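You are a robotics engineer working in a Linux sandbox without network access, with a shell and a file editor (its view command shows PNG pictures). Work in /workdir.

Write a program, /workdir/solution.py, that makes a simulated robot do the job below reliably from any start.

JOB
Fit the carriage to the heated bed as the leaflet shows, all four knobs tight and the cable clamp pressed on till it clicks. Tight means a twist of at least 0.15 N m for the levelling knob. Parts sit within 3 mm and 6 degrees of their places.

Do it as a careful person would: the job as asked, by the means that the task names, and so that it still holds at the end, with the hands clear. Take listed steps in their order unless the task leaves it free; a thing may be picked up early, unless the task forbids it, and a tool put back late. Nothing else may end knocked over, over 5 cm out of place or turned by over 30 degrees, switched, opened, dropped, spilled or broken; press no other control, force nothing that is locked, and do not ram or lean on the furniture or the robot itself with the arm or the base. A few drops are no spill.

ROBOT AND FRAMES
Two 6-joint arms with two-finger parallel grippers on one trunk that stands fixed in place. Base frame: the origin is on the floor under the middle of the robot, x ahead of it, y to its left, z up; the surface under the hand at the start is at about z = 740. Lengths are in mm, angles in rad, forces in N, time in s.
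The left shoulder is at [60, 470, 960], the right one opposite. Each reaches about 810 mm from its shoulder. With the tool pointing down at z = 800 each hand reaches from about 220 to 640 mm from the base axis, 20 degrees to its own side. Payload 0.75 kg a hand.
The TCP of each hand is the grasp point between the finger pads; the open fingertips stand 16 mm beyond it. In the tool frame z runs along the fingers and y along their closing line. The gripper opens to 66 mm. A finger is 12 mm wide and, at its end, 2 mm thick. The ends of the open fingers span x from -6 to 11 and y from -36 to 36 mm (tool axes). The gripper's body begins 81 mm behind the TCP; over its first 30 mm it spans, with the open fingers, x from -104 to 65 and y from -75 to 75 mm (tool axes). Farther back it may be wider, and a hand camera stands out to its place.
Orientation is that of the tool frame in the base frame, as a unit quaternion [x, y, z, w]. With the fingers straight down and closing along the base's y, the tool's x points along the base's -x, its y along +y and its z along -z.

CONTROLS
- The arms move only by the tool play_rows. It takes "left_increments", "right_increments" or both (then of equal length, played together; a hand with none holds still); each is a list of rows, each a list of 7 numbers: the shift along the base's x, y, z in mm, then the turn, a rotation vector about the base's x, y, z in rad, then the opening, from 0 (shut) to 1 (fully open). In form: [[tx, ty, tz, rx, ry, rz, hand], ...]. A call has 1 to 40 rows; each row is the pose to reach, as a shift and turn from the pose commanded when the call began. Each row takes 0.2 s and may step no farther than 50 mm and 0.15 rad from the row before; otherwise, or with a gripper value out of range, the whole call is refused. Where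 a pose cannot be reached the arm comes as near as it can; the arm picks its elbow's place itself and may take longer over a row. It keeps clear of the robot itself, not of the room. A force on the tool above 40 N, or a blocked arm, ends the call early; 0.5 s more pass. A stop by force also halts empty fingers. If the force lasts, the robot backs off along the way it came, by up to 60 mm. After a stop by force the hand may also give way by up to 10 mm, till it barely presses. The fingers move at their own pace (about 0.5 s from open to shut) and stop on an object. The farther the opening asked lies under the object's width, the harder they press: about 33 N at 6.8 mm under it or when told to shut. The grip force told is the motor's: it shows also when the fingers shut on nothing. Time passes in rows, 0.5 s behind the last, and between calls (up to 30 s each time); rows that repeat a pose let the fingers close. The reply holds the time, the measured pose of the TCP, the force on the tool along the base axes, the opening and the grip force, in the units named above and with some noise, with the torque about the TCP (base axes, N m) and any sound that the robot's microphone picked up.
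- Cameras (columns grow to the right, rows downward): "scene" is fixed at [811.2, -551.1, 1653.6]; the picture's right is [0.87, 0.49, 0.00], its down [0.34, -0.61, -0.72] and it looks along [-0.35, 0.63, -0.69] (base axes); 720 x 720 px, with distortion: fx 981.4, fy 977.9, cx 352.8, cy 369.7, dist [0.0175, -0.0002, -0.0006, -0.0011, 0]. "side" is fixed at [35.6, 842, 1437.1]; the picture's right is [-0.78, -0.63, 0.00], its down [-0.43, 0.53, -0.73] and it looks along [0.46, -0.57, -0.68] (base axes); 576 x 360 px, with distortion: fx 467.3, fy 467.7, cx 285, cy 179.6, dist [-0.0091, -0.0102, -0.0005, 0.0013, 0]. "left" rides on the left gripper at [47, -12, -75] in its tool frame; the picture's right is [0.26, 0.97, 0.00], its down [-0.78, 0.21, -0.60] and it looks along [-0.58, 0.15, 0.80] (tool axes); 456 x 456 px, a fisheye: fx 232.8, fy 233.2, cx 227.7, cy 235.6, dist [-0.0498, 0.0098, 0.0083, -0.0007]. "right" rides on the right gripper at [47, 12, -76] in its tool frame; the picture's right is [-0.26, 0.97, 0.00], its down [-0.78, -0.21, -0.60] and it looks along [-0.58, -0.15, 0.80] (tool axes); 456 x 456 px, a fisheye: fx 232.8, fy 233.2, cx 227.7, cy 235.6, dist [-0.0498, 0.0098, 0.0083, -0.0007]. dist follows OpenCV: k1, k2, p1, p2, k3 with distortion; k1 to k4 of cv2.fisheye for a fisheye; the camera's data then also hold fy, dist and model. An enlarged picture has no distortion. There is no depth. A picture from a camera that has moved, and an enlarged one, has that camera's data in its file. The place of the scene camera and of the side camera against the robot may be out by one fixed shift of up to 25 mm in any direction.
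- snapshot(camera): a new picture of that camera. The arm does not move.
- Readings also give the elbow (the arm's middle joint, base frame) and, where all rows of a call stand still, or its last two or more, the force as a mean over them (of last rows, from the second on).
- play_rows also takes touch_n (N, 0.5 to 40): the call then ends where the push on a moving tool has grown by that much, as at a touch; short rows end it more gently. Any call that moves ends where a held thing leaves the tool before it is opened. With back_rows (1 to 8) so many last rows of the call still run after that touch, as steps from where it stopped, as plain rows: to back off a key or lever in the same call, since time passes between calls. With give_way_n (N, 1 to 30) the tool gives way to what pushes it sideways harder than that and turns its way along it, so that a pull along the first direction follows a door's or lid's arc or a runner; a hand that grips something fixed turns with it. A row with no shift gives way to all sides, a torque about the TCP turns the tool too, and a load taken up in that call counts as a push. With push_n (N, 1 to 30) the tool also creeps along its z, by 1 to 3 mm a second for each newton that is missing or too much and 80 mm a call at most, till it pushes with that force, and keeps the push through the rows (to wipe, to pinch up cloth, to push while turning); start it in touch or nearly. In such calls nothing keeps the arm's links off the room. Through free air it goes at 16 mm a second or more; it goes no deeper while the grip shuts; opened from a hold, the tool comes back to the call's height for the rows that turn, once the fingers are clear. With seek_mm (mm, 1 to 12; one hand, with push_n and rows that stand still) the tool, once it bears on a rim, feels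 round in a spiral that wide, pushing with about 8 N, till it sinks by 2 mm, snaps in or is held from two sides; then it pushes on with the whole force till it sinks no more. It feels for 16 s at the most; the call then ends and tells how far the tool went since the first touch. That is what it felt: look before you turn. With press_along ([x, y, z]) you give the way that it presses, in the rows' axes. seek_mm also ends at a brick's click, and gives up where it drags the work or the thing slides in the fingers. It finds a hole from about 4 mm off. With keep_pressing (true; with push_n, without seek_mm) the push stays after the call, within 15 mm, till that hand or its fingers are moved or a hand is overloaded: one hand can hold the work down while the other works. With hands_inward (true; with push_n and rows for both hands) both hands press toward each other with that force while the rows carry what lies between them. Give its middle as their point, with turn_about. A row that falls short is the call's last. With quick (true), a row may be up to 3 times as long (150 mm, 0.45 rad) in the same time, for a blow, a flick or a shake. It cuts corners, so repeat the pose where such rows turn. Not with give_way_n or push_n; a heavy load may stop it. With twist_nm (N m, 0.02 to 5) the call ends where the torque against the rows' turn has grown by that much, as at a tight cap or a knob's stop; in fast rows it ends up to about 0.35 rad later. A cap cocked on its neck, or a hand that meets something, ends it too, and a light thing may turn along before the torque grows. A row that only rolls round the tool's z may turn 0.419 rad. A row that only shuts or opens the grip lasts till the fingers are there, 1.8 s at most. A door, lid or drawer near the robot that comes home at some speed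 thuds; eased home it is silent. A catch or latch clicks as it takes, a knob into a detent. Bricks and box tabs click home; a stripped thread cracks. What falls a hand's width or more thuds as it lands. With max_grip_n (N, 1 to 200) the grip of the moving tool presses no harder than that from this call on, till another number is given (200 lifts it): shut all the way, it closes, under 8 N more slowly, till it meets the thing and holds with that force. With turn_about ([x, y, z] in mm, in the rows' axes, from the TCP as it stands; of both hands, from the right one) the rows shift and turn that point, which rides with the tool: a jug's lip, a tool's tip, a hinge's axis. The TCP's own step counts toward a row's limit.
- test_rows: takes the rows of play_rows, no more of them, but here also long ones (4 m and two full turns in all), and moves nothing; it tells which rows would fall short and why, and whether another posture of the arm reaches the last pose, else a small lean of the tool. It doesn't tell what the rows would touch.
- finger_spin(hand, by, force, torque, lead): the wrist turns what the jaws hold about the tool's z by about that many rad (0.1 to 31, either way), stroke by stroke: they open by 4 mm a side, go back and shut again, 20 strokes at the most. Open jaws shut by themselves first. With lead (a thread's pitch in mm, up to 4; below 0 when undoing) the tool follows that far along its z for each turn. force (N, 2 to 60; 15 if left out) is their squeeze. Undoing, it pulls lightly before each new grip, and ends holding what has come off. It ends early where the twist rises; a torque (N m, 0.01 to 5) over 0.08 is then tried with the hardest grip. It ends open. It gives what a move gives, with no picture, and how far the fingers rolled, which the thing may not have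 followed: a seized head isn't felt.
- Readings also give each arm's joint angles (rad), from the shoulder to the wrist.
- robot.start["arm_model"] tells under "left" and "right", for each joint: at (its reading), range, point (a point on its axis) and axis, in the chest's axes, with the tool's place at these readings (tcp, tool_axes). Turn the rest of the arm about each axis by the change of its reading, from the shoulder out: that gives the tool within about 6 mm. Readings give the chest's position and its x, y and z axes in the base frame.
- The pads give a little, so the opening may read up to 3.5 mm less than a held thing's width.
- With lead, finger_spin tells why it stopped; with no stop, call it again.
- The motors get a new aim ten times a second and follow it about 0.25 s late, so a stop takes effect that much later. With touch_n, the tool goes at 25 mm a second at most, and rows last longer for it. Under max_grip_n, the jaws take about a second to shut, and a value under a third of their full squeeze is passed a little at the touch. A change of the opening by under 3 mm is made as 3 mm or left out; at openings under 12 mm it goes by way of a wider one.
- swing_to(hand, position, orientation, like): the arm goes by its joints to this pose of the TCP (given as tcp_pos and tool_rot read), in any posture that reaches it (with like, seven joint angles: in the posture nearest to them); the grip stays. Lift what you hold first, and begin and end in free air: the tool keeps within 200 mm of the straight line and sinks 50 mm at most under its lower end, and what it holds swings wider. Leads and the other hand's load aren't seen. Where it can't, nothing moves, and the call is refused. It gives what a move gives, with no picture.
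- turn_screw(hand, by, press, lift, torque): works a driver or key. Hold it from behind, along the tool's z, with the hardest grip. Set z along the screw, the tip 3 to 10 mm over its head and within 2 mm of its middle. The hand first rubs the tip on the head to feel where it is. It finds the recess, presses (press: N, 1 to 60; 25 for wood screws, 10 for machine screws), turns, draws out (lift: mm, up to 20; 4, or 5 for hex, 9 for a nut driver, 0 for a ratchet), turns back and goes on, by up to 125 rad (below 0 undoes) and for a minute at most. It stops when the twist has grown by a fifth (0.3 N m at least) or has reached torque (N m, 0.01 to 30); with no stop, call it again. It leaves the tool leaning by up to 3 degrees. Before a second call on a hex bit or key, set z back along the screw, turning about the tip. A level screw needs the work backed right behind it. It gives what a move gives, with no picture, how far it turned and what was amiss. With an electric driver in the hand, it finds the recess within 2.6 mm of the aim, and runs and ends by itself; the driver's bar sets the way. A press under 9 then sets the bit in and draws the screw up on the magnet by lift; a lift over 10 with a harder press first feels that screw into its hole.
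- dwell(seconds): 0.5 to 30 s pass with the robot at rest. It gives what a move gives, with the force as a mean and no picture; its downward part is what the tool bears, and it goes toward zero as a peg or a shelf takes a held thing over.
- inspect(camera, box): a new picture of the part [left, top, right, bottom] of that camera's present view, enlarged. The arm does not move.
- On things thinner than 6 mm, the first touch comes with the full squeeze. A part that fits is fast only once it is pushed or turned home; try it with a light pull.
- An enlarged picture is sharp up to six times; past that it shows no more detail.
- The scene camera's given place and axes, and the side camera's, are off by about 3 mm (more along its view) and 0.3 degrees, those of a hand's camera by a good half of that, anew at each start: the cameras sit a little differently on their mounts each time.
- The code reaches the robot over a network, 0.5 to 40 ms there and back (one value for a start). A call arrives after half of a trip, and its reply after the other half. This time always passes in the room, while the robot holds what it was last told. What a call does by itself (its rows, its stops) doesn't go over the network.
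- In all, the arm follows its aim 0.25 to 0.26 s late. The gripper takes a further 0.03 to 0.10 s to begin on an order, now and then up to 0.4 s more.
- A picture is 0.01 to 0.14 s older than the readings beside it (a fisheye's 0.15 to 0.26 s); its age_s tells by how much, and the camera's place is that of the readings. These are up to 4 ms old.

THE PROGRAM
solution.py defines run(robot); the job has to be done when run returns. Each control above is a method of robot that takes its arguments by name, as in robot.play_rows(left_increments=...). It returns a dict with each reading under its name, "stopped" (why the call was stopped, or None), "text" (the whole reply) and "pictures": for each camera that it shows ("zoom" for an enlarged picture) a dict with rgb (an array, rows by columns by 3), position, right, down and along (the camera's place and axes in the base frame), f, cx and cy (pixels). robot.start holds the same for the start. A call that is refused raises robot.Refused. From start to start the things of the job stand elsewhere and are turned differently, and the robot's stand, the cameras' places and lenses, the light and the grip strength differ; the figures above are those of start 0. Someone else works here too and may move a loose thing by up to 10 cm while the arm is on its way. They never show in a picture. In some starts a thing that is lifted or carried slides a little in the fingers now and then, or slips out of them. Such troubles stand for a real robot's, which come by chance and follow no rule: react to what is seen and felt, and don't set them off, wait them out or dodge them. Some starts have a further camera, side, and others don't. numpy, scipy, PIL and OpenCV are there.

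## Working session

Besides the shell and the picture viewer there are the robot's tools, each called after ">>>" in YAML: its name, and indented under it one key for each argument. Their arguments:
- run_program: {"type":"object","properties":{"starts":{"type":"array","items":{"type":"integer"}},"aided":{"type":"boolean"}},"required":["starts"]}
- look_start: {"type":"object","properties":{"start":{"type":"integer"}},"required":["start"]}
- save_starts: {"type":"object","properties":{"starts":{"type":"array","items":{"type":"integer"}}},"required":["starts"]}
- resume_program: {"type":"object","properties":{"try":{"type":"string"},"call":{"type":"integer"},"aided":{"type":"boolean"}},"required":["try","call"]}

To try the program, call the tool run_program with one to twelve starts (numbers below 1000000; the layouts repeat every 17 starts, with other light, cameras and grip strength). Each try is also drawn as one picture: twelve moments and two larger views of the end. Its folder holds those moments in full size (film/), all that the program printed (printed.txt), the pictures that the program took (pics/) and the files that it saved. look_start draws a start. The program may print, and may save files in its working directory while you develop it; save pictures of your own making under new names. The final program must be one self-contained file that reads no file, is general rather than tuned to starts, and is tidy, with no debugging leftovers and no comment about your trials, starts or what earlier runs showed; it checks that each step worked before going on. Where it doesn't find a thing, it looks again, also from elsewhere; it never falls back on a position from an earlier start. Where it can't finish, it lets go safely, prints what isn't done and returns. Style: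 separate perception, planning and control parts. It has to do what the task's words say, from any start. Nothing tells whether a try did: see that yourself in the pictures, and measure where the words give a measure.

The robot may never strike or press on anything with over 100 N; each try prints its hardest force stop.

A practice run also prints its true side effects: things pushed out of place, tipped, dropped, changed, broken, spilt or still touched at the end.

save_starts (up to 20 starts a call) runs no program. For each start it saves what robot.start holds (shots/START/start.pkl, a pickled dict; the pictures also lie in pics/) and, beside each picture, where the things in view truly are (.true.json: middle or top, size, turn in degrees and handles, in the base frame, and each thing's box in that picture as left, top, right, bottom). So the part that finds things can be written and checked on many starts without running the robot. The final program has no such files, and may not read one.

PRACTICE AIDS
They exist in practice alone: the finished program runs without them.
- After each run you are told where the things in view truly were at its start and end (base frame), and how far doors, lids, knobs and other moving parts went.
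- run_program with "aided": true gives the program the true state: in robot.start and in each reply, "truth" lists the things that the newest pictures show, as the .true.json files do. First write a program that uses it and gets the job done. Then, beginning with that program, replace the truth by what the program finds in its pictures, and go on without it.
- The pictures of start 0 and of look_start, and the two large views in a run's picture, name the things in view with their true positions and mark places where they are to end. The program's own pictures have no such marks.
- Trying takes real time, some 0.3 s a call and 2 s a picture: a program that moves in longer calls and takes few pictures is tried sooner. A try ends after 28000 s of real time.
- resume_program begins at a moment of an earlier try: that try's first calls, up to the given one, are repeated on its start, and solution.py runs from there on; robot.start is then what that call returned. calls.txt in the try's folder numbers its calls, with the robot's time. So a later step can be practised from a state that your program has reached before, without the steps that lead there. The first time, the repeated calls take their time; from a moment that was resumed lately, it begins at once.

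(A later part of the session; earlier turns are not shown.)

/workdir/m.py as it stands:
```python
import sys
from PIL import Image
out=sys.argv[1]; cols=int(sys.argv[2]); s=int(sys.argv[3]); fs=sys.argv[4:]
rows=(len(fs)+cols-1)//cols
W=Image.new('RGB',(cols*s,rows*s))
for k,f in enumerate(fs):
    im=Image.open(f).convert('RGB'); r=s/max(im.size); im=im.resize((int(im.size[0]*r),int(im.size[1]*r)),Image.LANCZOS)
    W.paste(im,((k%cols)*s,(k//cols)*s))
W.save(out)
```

```bash
cd /workdir; head -75 runs/003_start4/printed.txt; ls runs/003_start4/pics; python3 m.py v/a.png 3 600 $(ls runs/003_start4/pics/*.png | grep -v 000_ | head -8)
```

```text
goto [436. 311. 900.] err [0.2 1.1 5.8] [-0.23 -0.46  0.  ] [1.9 0.7 4.1] 1.2 None []
goto [436. 311. 900.] err [-0.3  0.2  0. ] [-0.11 -0.34 -0.11] [1.7 0.9 5. ] 1.9 None []
goto [436. 311. 900.] err [-0.9  0.3 -2.3] [ 0.11  0.11 -0.11] [-7.5  3.5  0.3] 2.6 None []
clock: 2.6
left_tcp_pos: [435.1, 311.3, 897.7]
left_tool_rot: [0.001, 1.0, 0.001, -0.001]
left_ft_force: [-7.5, 3.5, 0.3]
left_ft_torque: [-0.15, -0.37, -0.02]
left_grip_width: 65.9
left_grasp_force: 0.1
left_joint angles: [0.401, 0.279, 0.0, 1.758, 0.0, 1.107, 0.398]
left_elbow: [189.1, 415.0, 1231.9]
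right_tcp_pos: [284.9, -55.7, 1040.7]
right_tool_rot: [-0.001, 1.0, -0.005, -0.002]
right_ft_force: [2.0, 2.5, 2.6]
right_ft_torque: [-0.21, 0.24, 0.02]
right_grip_width: 65.9
right_grasp_force: 0.1
right_joint angles: [1.073, 0.414, 0.0, 1.058, -0.002, 1.681, 1.072]
right_elbow: [143.1, -316.1, 1210.9]
left joints allow a turn about the tool's z of: [3.316, -2.618]
chest position: [-0.0, -0.1, 960.0]
chest axes: [[1.0, 0.0, 0.0], [0.0, 1.0, 0.0], [0.0, 0.0, 1.0]]
goto [436. 311. 830.] err [-0.4 -0.3  3.8] [0. 0. 0.] [ 1.4 -2.   5.1] 3.5 None []
goto [436. 311. 830.] err [-0.4 -0.5 -0.7] [0.   0.   0.11] [-0.3 -0.3  4.5] 4.2 None []
goto [436. 311. 830.] err [-0.5 -0.6 -0.9] [0.   0.11 0.  ] [-2.9  1.   4.5] 4.9 None []
goto [368. 236. 810.] err [ 2.1  2.6 -2. ] [0.23 0.46 0.23] [ 5.  -2.5  1.8] 6.0 None []
goto [368. 236. 810.] err [-1.2 -0.7 -3.4] [ 0.34  0.11 -0.23] [ 6.1 -5.1  0. ] 6.8 None []
goto [368. 236. 810.] err [-1.3 -0.7 -3.5] [0.34 0.11 0.  ] [ 5.9 -4.6 -4.1] 7.5 None []
0 0.5 [0.  0.1 0.1] [ 0.   -0.    0.11] [ 1.2 -2.2 -3.5] 8.2
0 0.5 [0. 0. 0.] [0. 0. 0.] [ 1.2 -2.2 -3.4] 8.9
0 0.5 [0.  0.1 0.1] [0. 0. 0.] [-2.5  1.2 -3.2] 9.6
0 0.5 [ 0.1 -0.1  0.1] [0. 0. 0.] [-0.6  0.8 -3.9] 10.3
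0 0.5 [0.3 0.5 0.2] [ 0.   -0.    0.11] [-2.1  0.2 -2.5] 11.0
0 0.5 [0.7 0.3 0.2] [0. 0. 0.] [-5.7  3.7 -3.2] 11.8
0 -0.5 [ 0.2 -0.1  0.1] [ 0.   -0.11 -0.  ] [-2.2  1.1 -3.3] 12.5
0 -0.5 [0.1 0.  0.1] [ 0.   -0.    0.11] [-2.5  0.7 -3.1] 13.2
0 -0.5 [0.  0.  0.1] [0. 0. 0.] [ 1.6 -1.6 -2.7] 13.9
0 -0.5 [0.1 0.  0.1] [0. 0. 0.] [ 1.5 -1.5 -3. ] 14.6
0 -0.5 [-0.1  0.1  0. ] [0. 0. 0.] [ 6.  -4.1 -3.1] 15.3
0 -0.5 [-0.1  0.   0. ] [0. 0. 0.] [ 5.4 -4.7 -1.1] 16.0
0 -0.5 [-0.1  0.1  0. ] [0. 0. 0.] [ 7.3 -4.7 -1. ] 16.7
0 -0.5 [-1.3  0.6 -0.6] [-0.    0.23  0.  ] [ 7.7 -5.6 -3. ] 17.4
0 2 [0. 0. 0.] [-0.    0.   -0.11] [ 0.9  0.4 -3.5] 18.2
0 -2 [0.  0.  0.1] [0. 0. 0.] [ 3.8 -3.  -2.5] 18.9
0 2 [ 0.  -0.1  0. ] [0. 0. 0.] [ 1.3 -0.5 -2.9] 19.6
1 0.5 [0.  0.  0.1] [ 0.   -0.11 -0.  ] [ 0.4  0.2 -3.3] 20.3
1 0.5 [ 0.1 -0.1  0.1] [0. 0. 0.] [-1.  -0.7 -2.2] 21.0
1 0.5 [0.1 0.1 0. ] [0. 0. 0.] [ 4.  -2.8 -2.5] 21.7
1 0.5 [0.7 0.5 0.1] [ 0.   -0.    0.11] [ 1.9 -3.8 -2.3] 22.4
1 0.5 [0.  0.1 0.1] [0. 0. 0.] [ 2.4 -3.4 -3.2] 23.1
1 0.5 [0. 0. 0.] [0. 0. 0.] [ 3.  -3.4 -2.5] 23.9
1 -0.5 [0. 0. 0.] [0. 0. 0.] [ 2.8 -2.2 -3. ] 24.6
1 -0.5 [0.  0.1 0.1] [0. 0. 0.] [ 2.2 -3.5 -1.9] 25.3
1 -0.5 [0.1 0.  0. ] [0. 0. 0.] [ 3.3 -1.6 -2.5] 26.0
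1 -0.5 [-0.1  0.   0.1] [0. 0. 0.] [ 3.4 -2.  -1.9] 26.7
1 -0.5 [0. 0. 0.] [0. 0. 0.] [ 4.6 -1.8 -1.3] 27.4
1 -0.5 [0. 0. 0.] [0. 0. 0.] [-0.2  1.4 -1.6] 28.1
1 -0.5 [ 0.  -0.1  0.1] [0. 0. 0.] [ 0.5  1.2 -1.4] 28.8
1 -0.5 [-0.8 -0.9  0. ] [-0.    0.   -0.11] [-0.4  2.1 -2.5] 29.5
1 2 [0.1 0.  0.1] [0. 0. 0.] [ 1.5 -2.6 -3.6] 30.3
1 -2 [ 0.  -0.1  0.1] [0. 0. 0.] [-1.4  3.2 -3.1] 31.0
1 2 [0. 0. 0.] [0. 0. 0.] [ 1.5 -2.  -1.4] 31.7
2 0.5 [0.1 0.  0. ] [ 0.   -0.11 -0.  ] [ 1.1 -0.2 -3.6] 32.4
2 0.5 [0.  0.  0.1] [ 0.   -0.    0.11] [ 2.3 -0.9 -2.5] 33.1
2 0.5 [-0.1  0.1  0.1] [-0.    0.11  0.  ] [ 0.8 -1.9 -4.3] 33.8
2 0.5 [0.1 0.1 0. ] [0. 0. 0.] [ 0.9 -1.7 -4.6] 34.5
2 0.5 [0.  0.  0.1] [0. 0. 0.] [ 1.4 -2.1 -4.2] 35.2
2 0.5 [-0.3  0.2 -0.2] [0.11 0.11 0.  ] [ 1.6 -1.9 -5.1] 36.0
2 -0.5 [0.  0.  0.1] [0. 0. 0.] [-0.2 -0.8 -3.4] 36.7
2 -0.5 [0.1 0.  0.1] [0. 0. 0.] [ 0.4 -1.6 -2.4] 37.4
2 -0.5 [ 0.1 -0.1  0.1] [0. 0. 0.] [ 0.4 -0.7 -2.2] 38.1
2 -0.5 [0.  0.1 0. ] [0. 0. 0.] [ 4.8 -4.5 -1.2] 38.8
2 -0.5 [ 0.3 -0.3  0. ] [-0.11 -0.11 -0.  ] [ 5.3 -3.3  0. ] 39.5
2 -0.5 [0.  0.1 0. ] [0. 0. 0.] [ 2.1 -2.  -0.6] 40.2
000_left.json
000_left.png
000_right.json
000_right.png
000_scene.json
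000_scene.png
000_side.json
000_side.png
004_left.json
004_left.png
008_left.json
008_left.png
013_left.json
013_left.png
014_zoom.json
014_zoom.png
076_left.json
076_left.png
080_left.json
080_left.png
085_left.json
085_left.png
089_left.json
089_left.png
```

View /workdir/v/a.png

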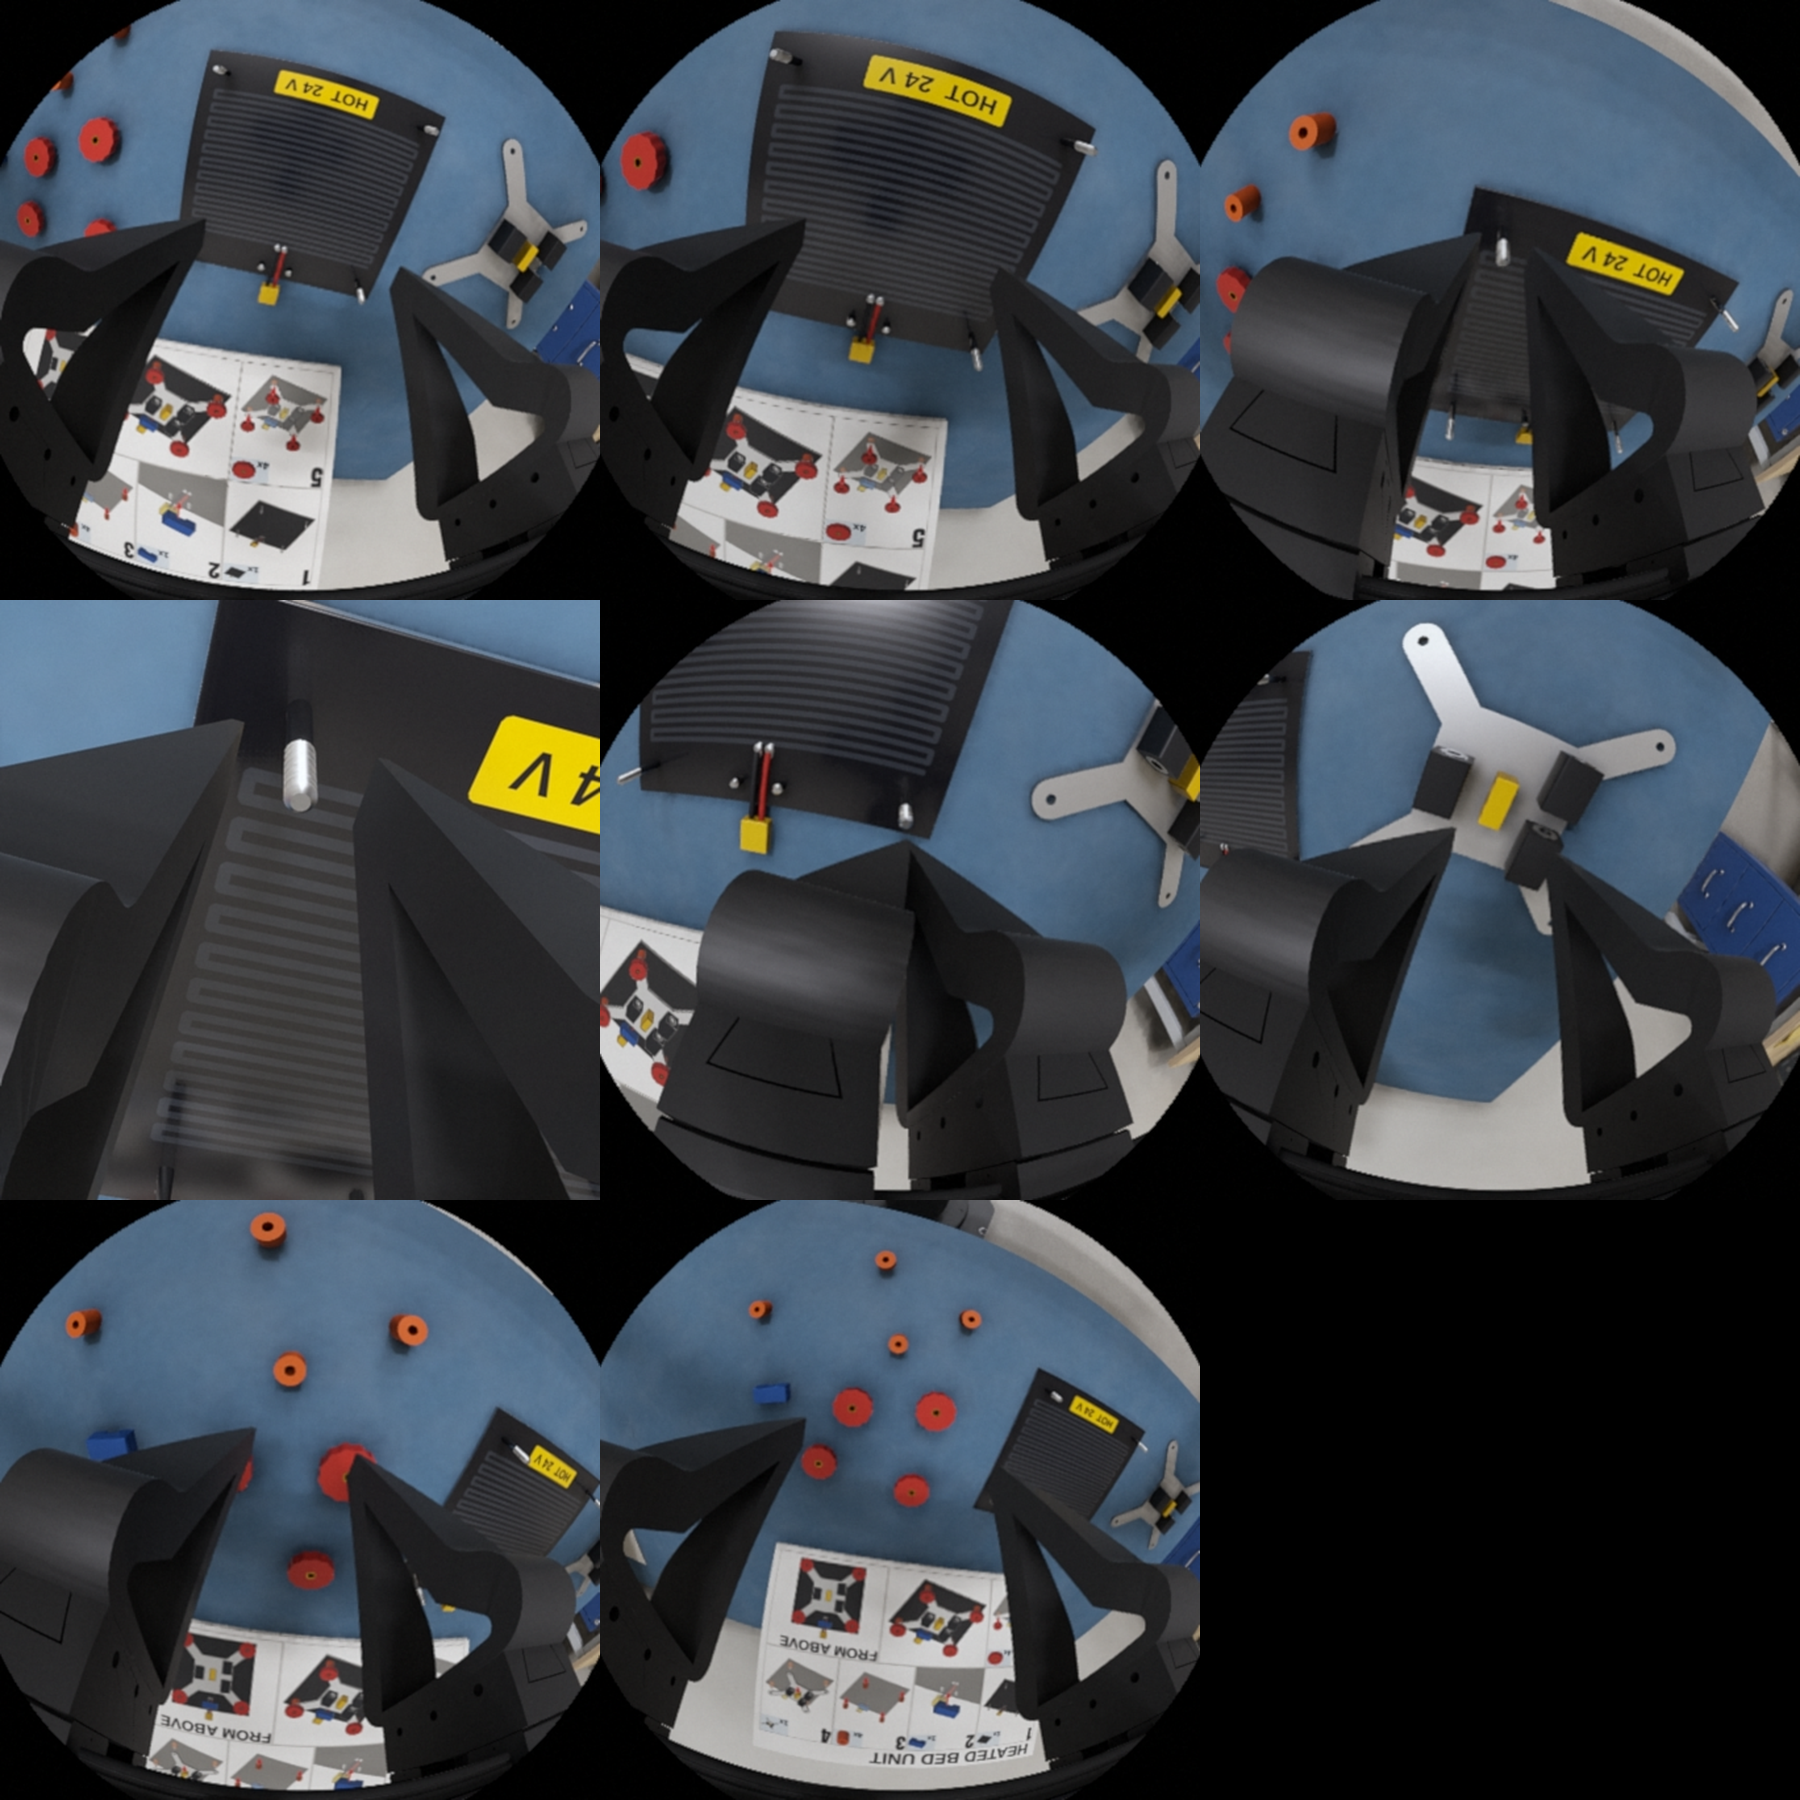

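```bash
mkdir -p /workdir/dev; cd /workdir; cat > dev/base.py <<'E'
import numpy as np, time, pickle, cv2
from scipy.spatial.transform import Rotation as Rot
np.set_printoptions(precision=2,suppress=True,linewidth=200)
DOWN=np.diag([-1.,1,-1])
def rv2m(v): return cv2.Rodrigues(np.asarray(v,float))[0]
def m2rv(R): return Rot.from_matrix(R).as_rotvec()
def rz(a): return rv2m([0,0,a])
J=[0,1,3,4,5,6]
class Kin:
    def __init__(s,m,chest=(0,0,960.)):
        s.q0=np.array(m['at'])[J]; s.pt=np.array(m['point'])[J]+chest; s.ax=np.array(m['axis'])[J]; s.ax/=np.linalg.norm(s.ax,axis=1)[:,None]
        s.p0=np.array(m['tcp'])+chest; s.R0=Rot.from_matrix(np.array(m['tool_axes']).T).as_matrix(); s.lim=np.array(m['range'])[J]
    def fk(s,q,jac=False):
        R=np.eye(3); t=np.zeros(3); A=[];P=[]
        for i in range(6):
            A.append(R@s.ax[i]); P.append(R@s.pt[i]+t)
            Ri=rv2m(s.ax[i]*(q[i]-s.q0[i])); t=t+R@(s.pt[i]-Ri@s.pt[i]); R=R@Ri
        p=R@s.p0+t; R=R@s.R0
        if jac:
            A=np.array(A);P=np.array(P); return p,R,np.vstack([np.cross(A,p-P).T,A.T]),A,P
        return p,R
    def ik(s,p,R,q):
        q=np.array(q,float)
        for i in range(40):
            p1,R1,Jm,_,_=s.fk(q,True); e=np.r_[p-p1,m2rv(R@R1.T)*200]; Jm[3:]*=200
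            d=np.linalg.solve(Jm.T@Jm+1e-1*np.eye(6),Jm.T@e); q+=d*min(1,0.3/(np.abs(d).max()+1e-12))
            if np.abs(e).max()<1e-3: break
        return q
class Rec:
    def __init__(s,robot):
        s.robot=robot; s.start=robot.start; s.Refused=robot.Refused; s.log=[('start',{},robot.start)]
    def __getattr__(s,n):
        def f(**k):
            r=getattr(s.robot,n)(**k); s.log.append((n,k,r)); return r
        return f
    def save(s): pickle.dump(s.log,open('log.pkl','wb'))
class A:
    def __init__(s,robot,h):
        s.robot=robot;s.h=h;s.r=robot.start;s.k=Kin(robot.start['arm_model'][h]);s.cp,s.cR=s.pose();s.op=1.
    def pose(s): return np.array(s.r[s.h+'_tcp_pos']),Rot.from_quat(s.r[s.h+'_tool_rot']).as_matrix()
    def q(s):
        q=np.array(s.r[s.h+'_joint angles'])[J]
        p,R=s.pose(); p1,R1,Jm,_,_=s.k.fk(q,True)
        M=np.vstack([Jm[:3]/.05,Jm[3:]/6e-4,np.eye(6)/3e-4]); b=np.r_[(p-p1)/.05,m2rv(R@R1.T)/6e-4,np.zeros(6)]
        return q+np.linalg.lstsq(M,b,rcond=None)[0]
    def path(s,poses,op=None,**kw):
        if op is not None: s.op=op
        rows=[list(map(float,np.r_[p-s.cp,m2rv(R@s.cR.T),s.op])) for p,R in poses]
        s.r=s.robot.play_rows(**{s.h+'_increments':rows},**kw); s.cp,s.cR=poses[-1]; return s.r
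    def cmd(s,p,R,op=None,step=40,hold=0,**kw):
        d=np.array(p)-s.cp; rv=m2rv(R@s.cR.T)
        n=int(max(1,np.ceil(np.linalg.norm(d)/step),np.ceil(np.linalg.norm(rv)/0.13)))
        P=[(s.cp+d*k/n,rv2m(rv*k/n)@s.cR) for k in range(1,n+1)]
        return s.path(P+[P[-1]]*hold,op,**kw)
E
cat > dev/e1.py <<'E'
def run(robot0):
    robot=Rec(robot0); a=A(robot,'left')
    T={t['name']:t for t in robot.start['truth']}
    b=np.array(T['heated bed']['centre'])
    out=[]
    for pos in ([b[0]-88,b[1]-75,830],[b[0]+62,b[1]-75,830]):
        a.cmd(pos,DOWN,0.3)
        qc=a.k.ik(a.cp,a.cR,a.q())
        print('fk check',a.k.fk(np.array(a.r['left_joint angles'])[J])[0]-a.pose()[0])
        for j in range(6):
            amp=[.002,.002,.003,.005,.005,.005][j]
            for s in list(range(1,7))+list(range(5,-7,-1))+list(range(-5,1)):
                q=qc.copy(); q[j]+=s*amp
                a.cmd(*a.k.fk(q))
                out.append((j,q,a.q(),a.r['left_ft_force']))
    pickle.dump(out,open('out.pkl','wb')); robot.save()
E
cat dev/base.py dev/e1.py > solution.py
```

```text
(no output)
```

>>> run_program:
  starts: [4]
  aided: true

```text
start 4: the program ran to its end; ended at 208 s after 290 calls; force stops 0; side effects: none; picture: runs/004_start4/film.png
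truly, at the start (base frame, mm): heated bed middle [456.0, 311.0, 758.0], turned -88.0 degrees; bed carriage middle [420.0, 532.0, 752.0], turned -95.0 degrees; silicone spacer middle [342.0, 135.0, 749.0], turned -110.0 degrees; silicone spacer middle [386.0, 85.0, 749.0], turned -102.0 degrees; silicone spacer middle [314.0, 52.0, 749.0], turned -105.0 degrees; silicone spacer middle [379.0, -49.0, 749.0], turned -78.0 degrees; cable clamp middle [463.0, -22.0, 747.0], turned -76.0 degrees; levelling knob middle [438.0, 138.0, 747.0], turned -92.0 degrees; levelling knob middle [457.0, 63.0, 747.0], turned -87.0 degrees; levelling knob middle [531.0, 146.0, 747.0], turned -114.0 degrees; levelling knob middle [526.0, 42.0, 747.0], turned -91.0 degrees; leaflet middle [744.0, 220.0, 873.0], turned -83.0 degrees; terminal block middle [370.0, -280.0, 750.0], turned -90.0 degrees; plug-in relay middle [370.0, -335.0, 751.0], turned -90.0 degrees; plug-in relay middle [370.0, -390.0, 751.0], turned -90.0 degrees
truly, at the end (base frame, mm): heated bed middle [456.0, 311.0, 758.0], turned -88.0 degrees; bed carriage middle [420.0, 532.0, 752.0], turned -95.0 degrees; silicone spacer middle [342.0, 135.0, 749.0], turned -110.0 degrees; silicone spacer middle [386.0, 85.0, 749.0], turned -102.0 degrees; silicone spacer middle [314.0, 52.0, 749.0], turned -105.0 degrees; silicone spacer middle [379.0, -49.0, 749.0], turned -78.0 degrees; cable clamp middle [463.0, -22.0, 747.0], turned -76.0 degrees; levelling knob middle [438.0, 138.0, 747.0], turned -92.0 degrees; levelling knob middle [457.0, 63.0, 747.0], turned -87.0 degrees; levelling knob middle [531.0, 146.0, 747.0], turned -114.0 degrees; levelling knob middle [526.0, 42.0, 747.0], turned -91.0 degrees; leaflet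 middle [744.0, 220.0, 873.0], turned -83.0 degrees; terminal block middle [370.0, -280.0, 750.0], turned -90.0 degrees; plug-in relay middle [370.0, -335.0, 751.0], turned -90.0 degrees; plug-in relay middle [370.0, -390.0, 751.0], turned -90.0 degrees
fk check [ 0.1  -0.07 -0.02]
fk check [ 0.03  0.28 -0.2 ]
```

```bash
cd /workdir; ls runs/004_start4; python3 -c "import matplotlib; print(matplotlib.__version__)"; cat > dev/plot.py <<'E'
import numpy as np, cv2
COL=[(200,0,0),(0,140,0),(0,0,220),(0,160,200),(160,0,160),(90,90,90),(200,140,0)]
def plot(series,w=500,h=330,title='',lines=True):
    im=np.full((h,w,3),255,np.uint8)
    X=np.concatenate([np.asarray(s[0],float) for s in series]);Y=np.concatenate([np.asarray(s[1],float) for s in series])
    x0,x1,y0,y1=np.nanmin(X),np.nanmax(X)+1e-9,np.nanmin(Y),np.nanmax(Y)+1e-9
    f=lambda x,y:(int(45+(x-x0)/(x1-x0)*(w-55)),int(h-22-(y-y0)/(y1-y0)*(h-45)))
    for t in np.linspace(0,1,5):
        x=x0+t*(x1-x0);y=y0+t*(y1-y0)
        cv2.line(im,f(x,y0),f(x,y1),(225,)*3);cv2.line(im,f(x0,y),f(x1,y),(225,)*3)
        cv2.putText(im,'%.3g'%x,(f(x,y0)[0]-15,h-6),0,.4,(0,0,0));cv2.putText(im,'%.3g'%y,(1,f(x0,y)[1]+4),0,.4,(0,0,0))
    for k,(x,y) in enumerate(series):
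        P=[f(a,b) for a,b in zip(x,y) if np.isfinite(b)]
        for i,p in enumerate(P):
            cv2.circle(im,p,2,COL[k%7],-1)
            if i and lines: cv2.line(im,P[i-1],p,COL[k%7])
    cv2.putText(im,title,(50,14),0,.5,(0,0,0)); return im
def grid(ims,cols,out):
    h=max(i.shape[0] for i in ims);w=max(i.shape[1] for i in ims)
    G=np.full((h*((len(ims)+cols-1)//cols),w*cols,3),255,np.uint8)
    for k,i in enumerate(ims): G[k//cols*h:k//cols*h+i.shape[0],k%cols*w:k%cols*w+i.shape[1]]=i
    cv2.imwrite(out,G)
E
python3 -c "
import sys;sys.path.insert(0,'dev')
from plot import *; import pickle,glob
o=pickle.load(open(glob.glob('runs/004_start4/**/out.pkl',recursive=True)[0],'rb'))
ims=[]
for b in range(12):
    s=o[b*24:b*24+24]; j=s[0][0]; c=np.array([x[1][j] for x in s]); m=np.array([x[2][j] for x in s])
    ims.append(plot([((c-c[-1])*1e3,(m-c[-1])*1e3)],400,300,'joint %d'%j))
grid(ims,4,'v/a.png')"
```

```text
calls.txt
film
film.png
log.pkl
out.pkl
pics
printed.txt
solution.pyTraceback (most recent call last):
  File "<string>", line 1, in <module>
    import matplotlib; print(matplotlib.__version__)
    ^^^^^^^^^^^^^^^^^
ModuleNotFoundError: No module named 'matplotlib'
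```

View /workdir/v/a.png

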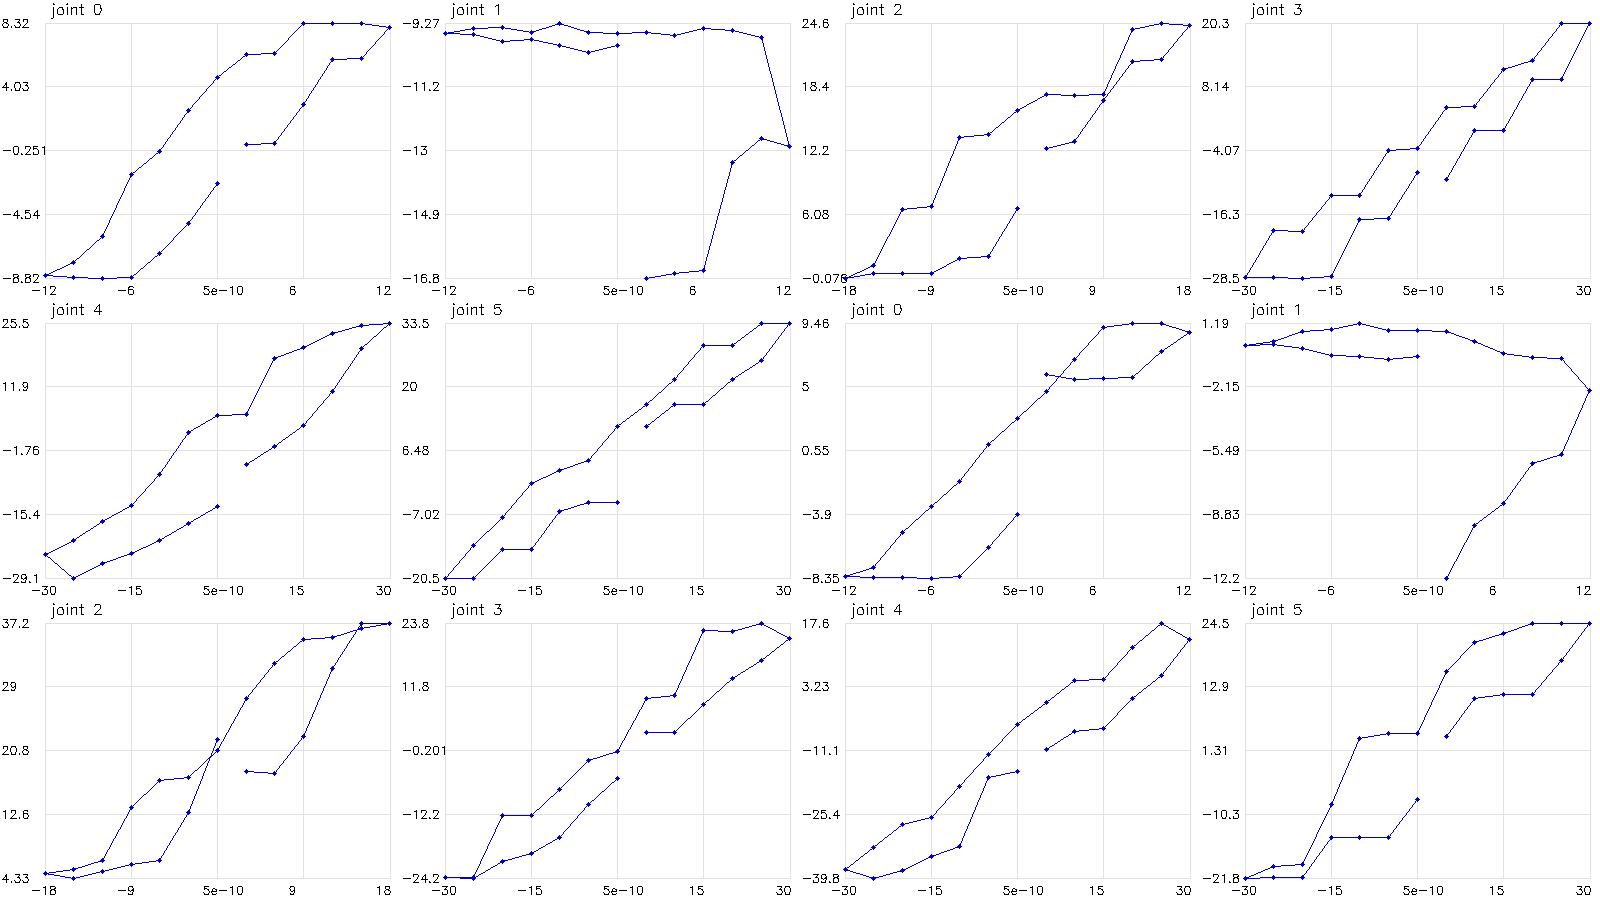

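```bash
cd /workdir; python3 -c "
import sys;sys.path.insert(0,'dev')
from plot import *; import pickle,glob
o=pickle.load(open('runs/004_start4/out.pkl','rb'))
ims=[]
for j in range(6):
  for b in range(2):
    s=o[b*144:b*144+144]; c=np.array([x[1][j] for x in s]); m=np.array([x[2][j] for x in s])
    ims.append(plot([(range(144),(m-c[-1])*1e3),(range(144),(c-c[-1])*1e3)],900,220,'joint %d'%j))
grid(ims,2,'v/a.png')"
```

```text
(no output)
```

View /workdir/v/a.png

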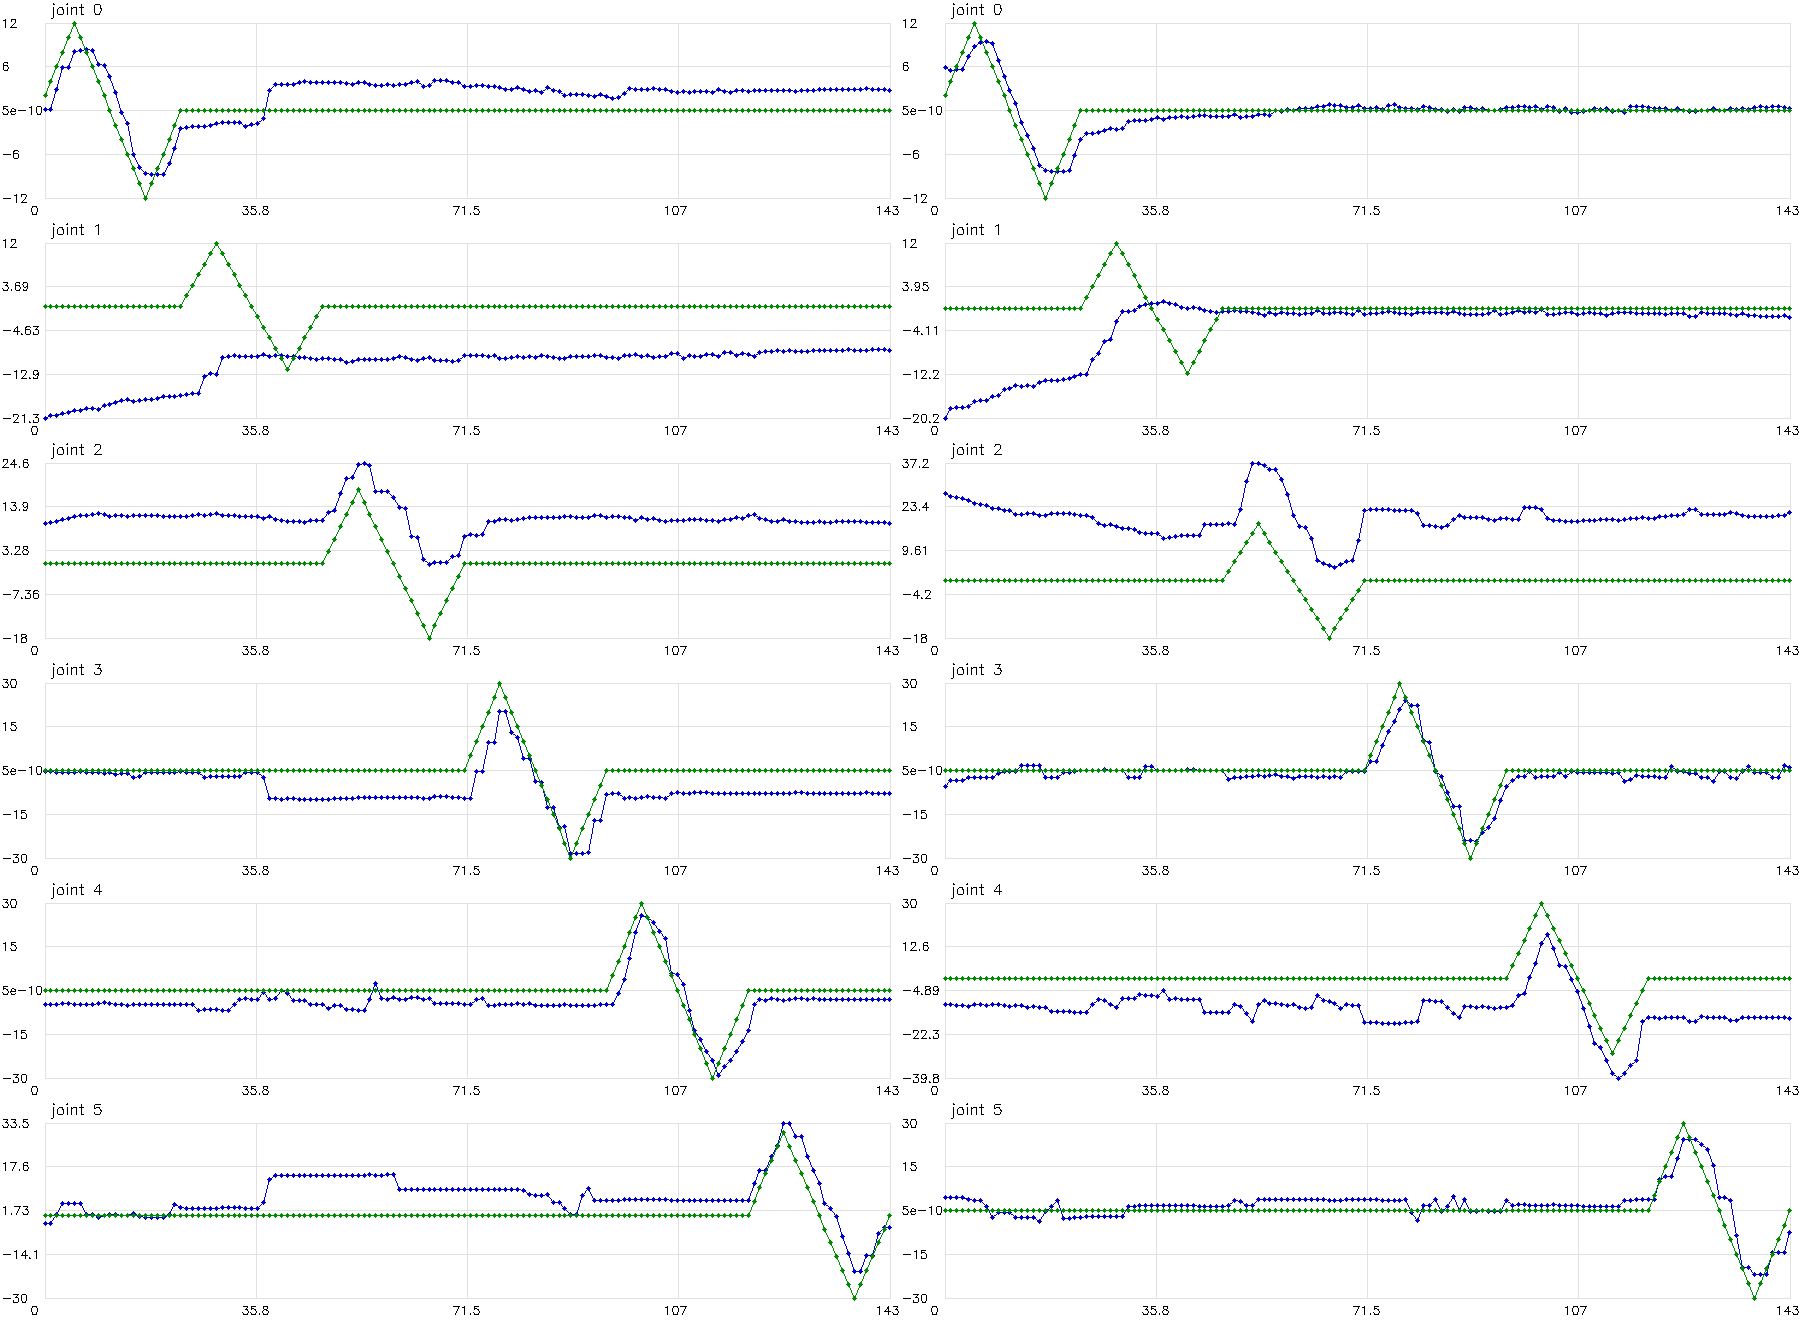

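```bash
cd /workdir; cat >> dev/base.py <<'E'
class Cam:
    def __init__(s,p):
        s.rgb=p.get('rgb'); s.pos=np.array(p['position'],float); s.R=Rot.from_matrix(np.array([p['right'],p['down'],p['along']]).T).as_matrix()
        s.f=np.array([p['f'],p.get('fy',p['f'])]); s.c=np.array([p['cx'],p['cy']]); s.model=p.get('model','pin'); s.k=np.array(p.get('dist',[0]*5),float)
    def pix(s,X):
        X=np.asarray(X,float); x=X[...,:2]
        if s.model=='fisheye':
            r=np.linalg.norm(x,axis=-1,keepdims=True)+1e-12; t=np.arctan2(r,X[...,2:]); t2=t*t; k=s.k
            u=x/r*t*(1+t2*(k[0]+t2*(k[1]+t2*(k[2]+t2*k[3]))))
        else:
            u=x/X[...,2:]; r2=(u*u).sum(-1,keepdims=True); k=s.k; a,b=u[...,:1],u[...,1:]
            u=u*(1+r2*(k[0]+r2*k[1]))+np.concatenate([2*k[2]*a*b+k[3]*(r2+2*a*a),k[2]*(r2+2*b*b)+2*k[3]*a*b],-1)
        return u*s.f+s.c
    def proj(s,P): return s.pix((np.asarray(P,float)-s.pos)@s.R)
    def ray(s,uv):
        u=(np.asarray(uv,float)-s.c)/s.f
        if s.model=='fisheye':
            d=np.linalg.norm(u,axis=-1,keepdims=True)+1e-12; t=d.copy(); k=s.k
            for i in range(8): t2=t*t; t=d/(1+t2*(k[0]+t2*(k[1]+t2*(k[2]+t2*k[3]))))
            v=np.concatenate([u/d*np.sin(t),np.cos(t)],-1)
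        else:
            v=np.concatenate([u,np.ones_like(u[...,:1])],-1)
            for i in range(4): v[...,:2]-=(s.pix(v)-uv)/s.f
            v/=np.linalg.norm(v,axis=-1,keepdims=True)
        return v@s.R.T
    def hit(s,uv,z):
        d=s.ray(uv); return s.pos+d*((z-s.pos[2])/d[...,2:])
E
cat > dev/e2.py <<'E'
def run(robot0):
    robot=Rec(robot0); a=A(robot,'left'); b=A(robot,'right')
    T={t['name']:t for t in robot.start['truth']}
    a.cmd([250,500,1150],DOWN); b.cmd([250,-300,1100],DOWN)
    c=Cam(robot.start['pictures']['scene'])
    def z(P,h):
        u=c.proj(P); u=np.clip(u,h,720-h); robot.inspect(camera='scene',box=[int(u[0]-h),int(u[1]-h),int(u[0]-h)+2*h,int(u[1]-h)+2*h])
    t=T['heated bed']; P=np.array(t['centre']); R=rz(np.radians(t['yaw']))
    z(P,130); z(P+R@[0,70,-10],45); z(P+R@[75,-88,0],35)
    z(T['bed carriage']['centre'],120); z(T['bed carriage']['centre'],60)
    for n in ('cable clamp','levelling knob','silicone spacer'): z(T[n]['centre'],30)
    robot.save()
E
cat dev/base.py dev/e2.py > solution.py
```

```text
(no output)
```

>>> run_program:
  starts: [4,14]
  aided: true

```text
start 4: the program ran to its end; ended at 4 s after 10 calls; force stops 0; side effects: none; picture: runs/005_start4/film.png
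truly, at the start (base frame, mm): heated bed middle [456.0, 311.0, 758.0], turned -88.0 degrees; bed carriage middle [420.0, 532.0, 752.0], turned -95.0 degrees; silicone spacer middle [342.0, 135.0, 749.0], turned -110.0 degrees; silicone spacer middle [386.0, 85.0, 749.0], turned -102.0 degrees; silicone spacer middle [314.0, 52.0, 749.0], turned -105.0 degrees; silicone spacer middle [379.0, -49.0, 749.0], turned -78.0 degrees; cable clamp middle [463.0, -22.0, 747.0], turned -76.0 degrees; levelling knob middle [438.0, 138.0, 747.0], turned -92.0 degrees; levelling knob middle [457.0, 63.0, 747.0], turned -87.0 degrees; levelling knob middle [531.0, 146.0, 747.0], turned -114.0 degrees; levelling knob middle [526.0, 42.0, 747.0], turned -91.0 degrees; leaflet middle [744.0, 220.0, 873.0], turned -83.0 degrees; terminal block middle [370.0, -280.0, 750.0], turned -90.0 degrees; plug-in relay middle [370.0, -335.0, 751.0], turned -90.0 degrees; plug-in relay middle [370.0, -390.0, 751.0], turned -90.0 degrees
truly, at the end (base frame, mm): heated bed middle [456.0, 311.0, 758.0], turned -88.0 degrees; bed carriage middle [420.0, 532.0, 752.0], turned -95.0 degrees; silicone spacer middle [342.0, 135.0, 749.0], turned -110.0 degrees; silicone spacer middle [386.0, 85.0, 749.0], turned -102.0 degrees; silicone spacer middle [314.0, 52.0, 749.0], turned -105.0 degrees; silicone spacer middle [379.0, -49.0, 749.0], turned -78.0 degrees; cable clamp middle [463.0, -22.0, 747.0], turned -76.0 degrees; levelling knob middle [438.0, 138.0, 747.0], turned -92.0 degrees; levelling knob middle [457.0, 63.0, 747.0], turned -87.0 degrees; levelling knob middle [531.0, 146.0, 747.0], turned -114.0 degrees; levelling knob middle [526.0, 42.0, 747.0], turned -91.0 degrees; plug-in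 relay middle [370.0, -335.0, 751.0], turned -90.0 degrees; terminal block middle [370.0, -280.0, 750.0], turned -90.0 degrees; plug-in relay middle [370.0, -390.0, 751.0], turned -90.0 degrees; main board middle [490.0, -370.0, 752.0], turned -90.0 degrees

start 14: the program ran to its end; ended at 4 s after 10 calls; force stops 0; side effects: none; picture: runs/005_start14/film.png
truly, at the start (base frame, mm): heated bed middle [488.0, 266.0, 758.0], turned -91.0 degrees; bed carriage middle [434.0, 550.0, 752.0], turned -108.0 degrees; silicone spacer middle [287.0, 135.0, 749.0], turned -95.0 degrees; silicone spacer middle [393.0, 145.0, 749.0], turned -102.0 degrees; silicone spacer middle [366.0, 1.0, 749.0], turned -59.0 degrees; silicone spacer middle [307.0, 86.0, 749.0], turned -109.0 degrees; cable clamp middle [530.0, -53.0, 747.0], turned -113.0 degrees; levelling knob middle [345.0, 156.0, 747.0], turned -77.0 degrees; levelling knob middle [419.0, 15.0, 747.0], turned -90.0 degrees; levelling knob middle [426.0, 94.0, 747.0], turned -105.0 degrees; levelling knob middle [533.0, 9.0, 747.0], turned -102.0 degrees; terminal block middle [370.0, -280.0, 750.0], turned -90.0 degrees; plug-in relay middle [370.0, -335.0, 751.0], turned -90.0 degrees; plug-in relay middle [370.0, -390.0, 751.0], turned -90.0 degrees; leaflet middle [749.0, 371.0, 873.0], turned -77.0 degrees; main board middle [490.0, -370.0, 752.0], turned -90.0 degrees
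truly, at the end (base frame, mm): heated bed middle [488.0, 266.0, 758.0], turned -91.0 degrees; bed carriage middle [434.0, 550.0, 752.0], turned -108.0 degrees; silicone spacer middle [287.0, 135.0, 749.0], turned -95.0 degrees; silicone spacer middle [393.0, 145.0, 749.0], turned -102.0 degrees; silicone spacer middle [366.0, 1.0, 749.0], turned -59.0 degrees; silicone spacer middle [307.0, 86.0, 749.0], turned -109.0 degrees; cable clamp middle [530.0, -53.0, 747.0], turned -113.0 degrees; levelling knob middle [345.0, 156.0, 747.0], turned -77.0 degrees; levelling knob middle [419.0, 15.0, 747.0], turned -90.0 degrees; levelling knob middle [426.0, 94.0, 747.0], turned -105.0 degrees; levelling knob middle [533.0, 9.0, 747.0], turned -102.0 degrees; terminal block middle [370.0, -280.0, 750.0], turned -90.0 degrees; plug-in relay middle [370.0, -335.0, 751.0], turned -90.0 degrees; plug-in relay middle [370.0, -390.0, 751.0], turned -90.0 degrees; main board middle [490.0, -370.0, 752.0], turned -90.0 degrees
```

```bash
cd /workdir; python3 m.py v/a.png 3 600 $(ls runs/005_start14/pics/*zoom.png | sed -n '2,3p;5,8p'); cat > dev/rect.py <<'E'
from base import *
import sys
def rect(c,P0,R,z,x0,x1,y0,y1,s):
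    xs=x0+(np.arange(int((x1-x0)*s))+.5)/s; ys=y1-(np.arange(int((y1-y0)*s))+.5)/s
    X,Y=np.meshgrid(xs,ys); P=np.stack([X,Y,np.full_like(X,z)],-1)@R.T+P0
    u=c.proj(P).astype(np.float32); return cv2.remap(c.rgb,u[...,0],u[...,1],cv2.INTER_CUBIC)
E
cd dev; python3 -c "
from rect import *
L=pickle.load(open('../runs/005_start4/log.pkl','rb'))
Z=[Cam(r['pictures']['zoom']) for n,k,r in L if n=='inspect']
R=rz(np.radians(-88)); a=rect(Z[0],np.array([456,311,740])+R@[0,-13,0],R,3,-110,110,-100,120,4)
R=rz(np.radians(-95)); b=rect(Z[3],np.array([420,532,740]),R,3,-110,110,-110,110,4)
cv2.imwrite('../v/b.png',np.hstack([a,b])[...,::-1])
"
```

```text
(no output)
```

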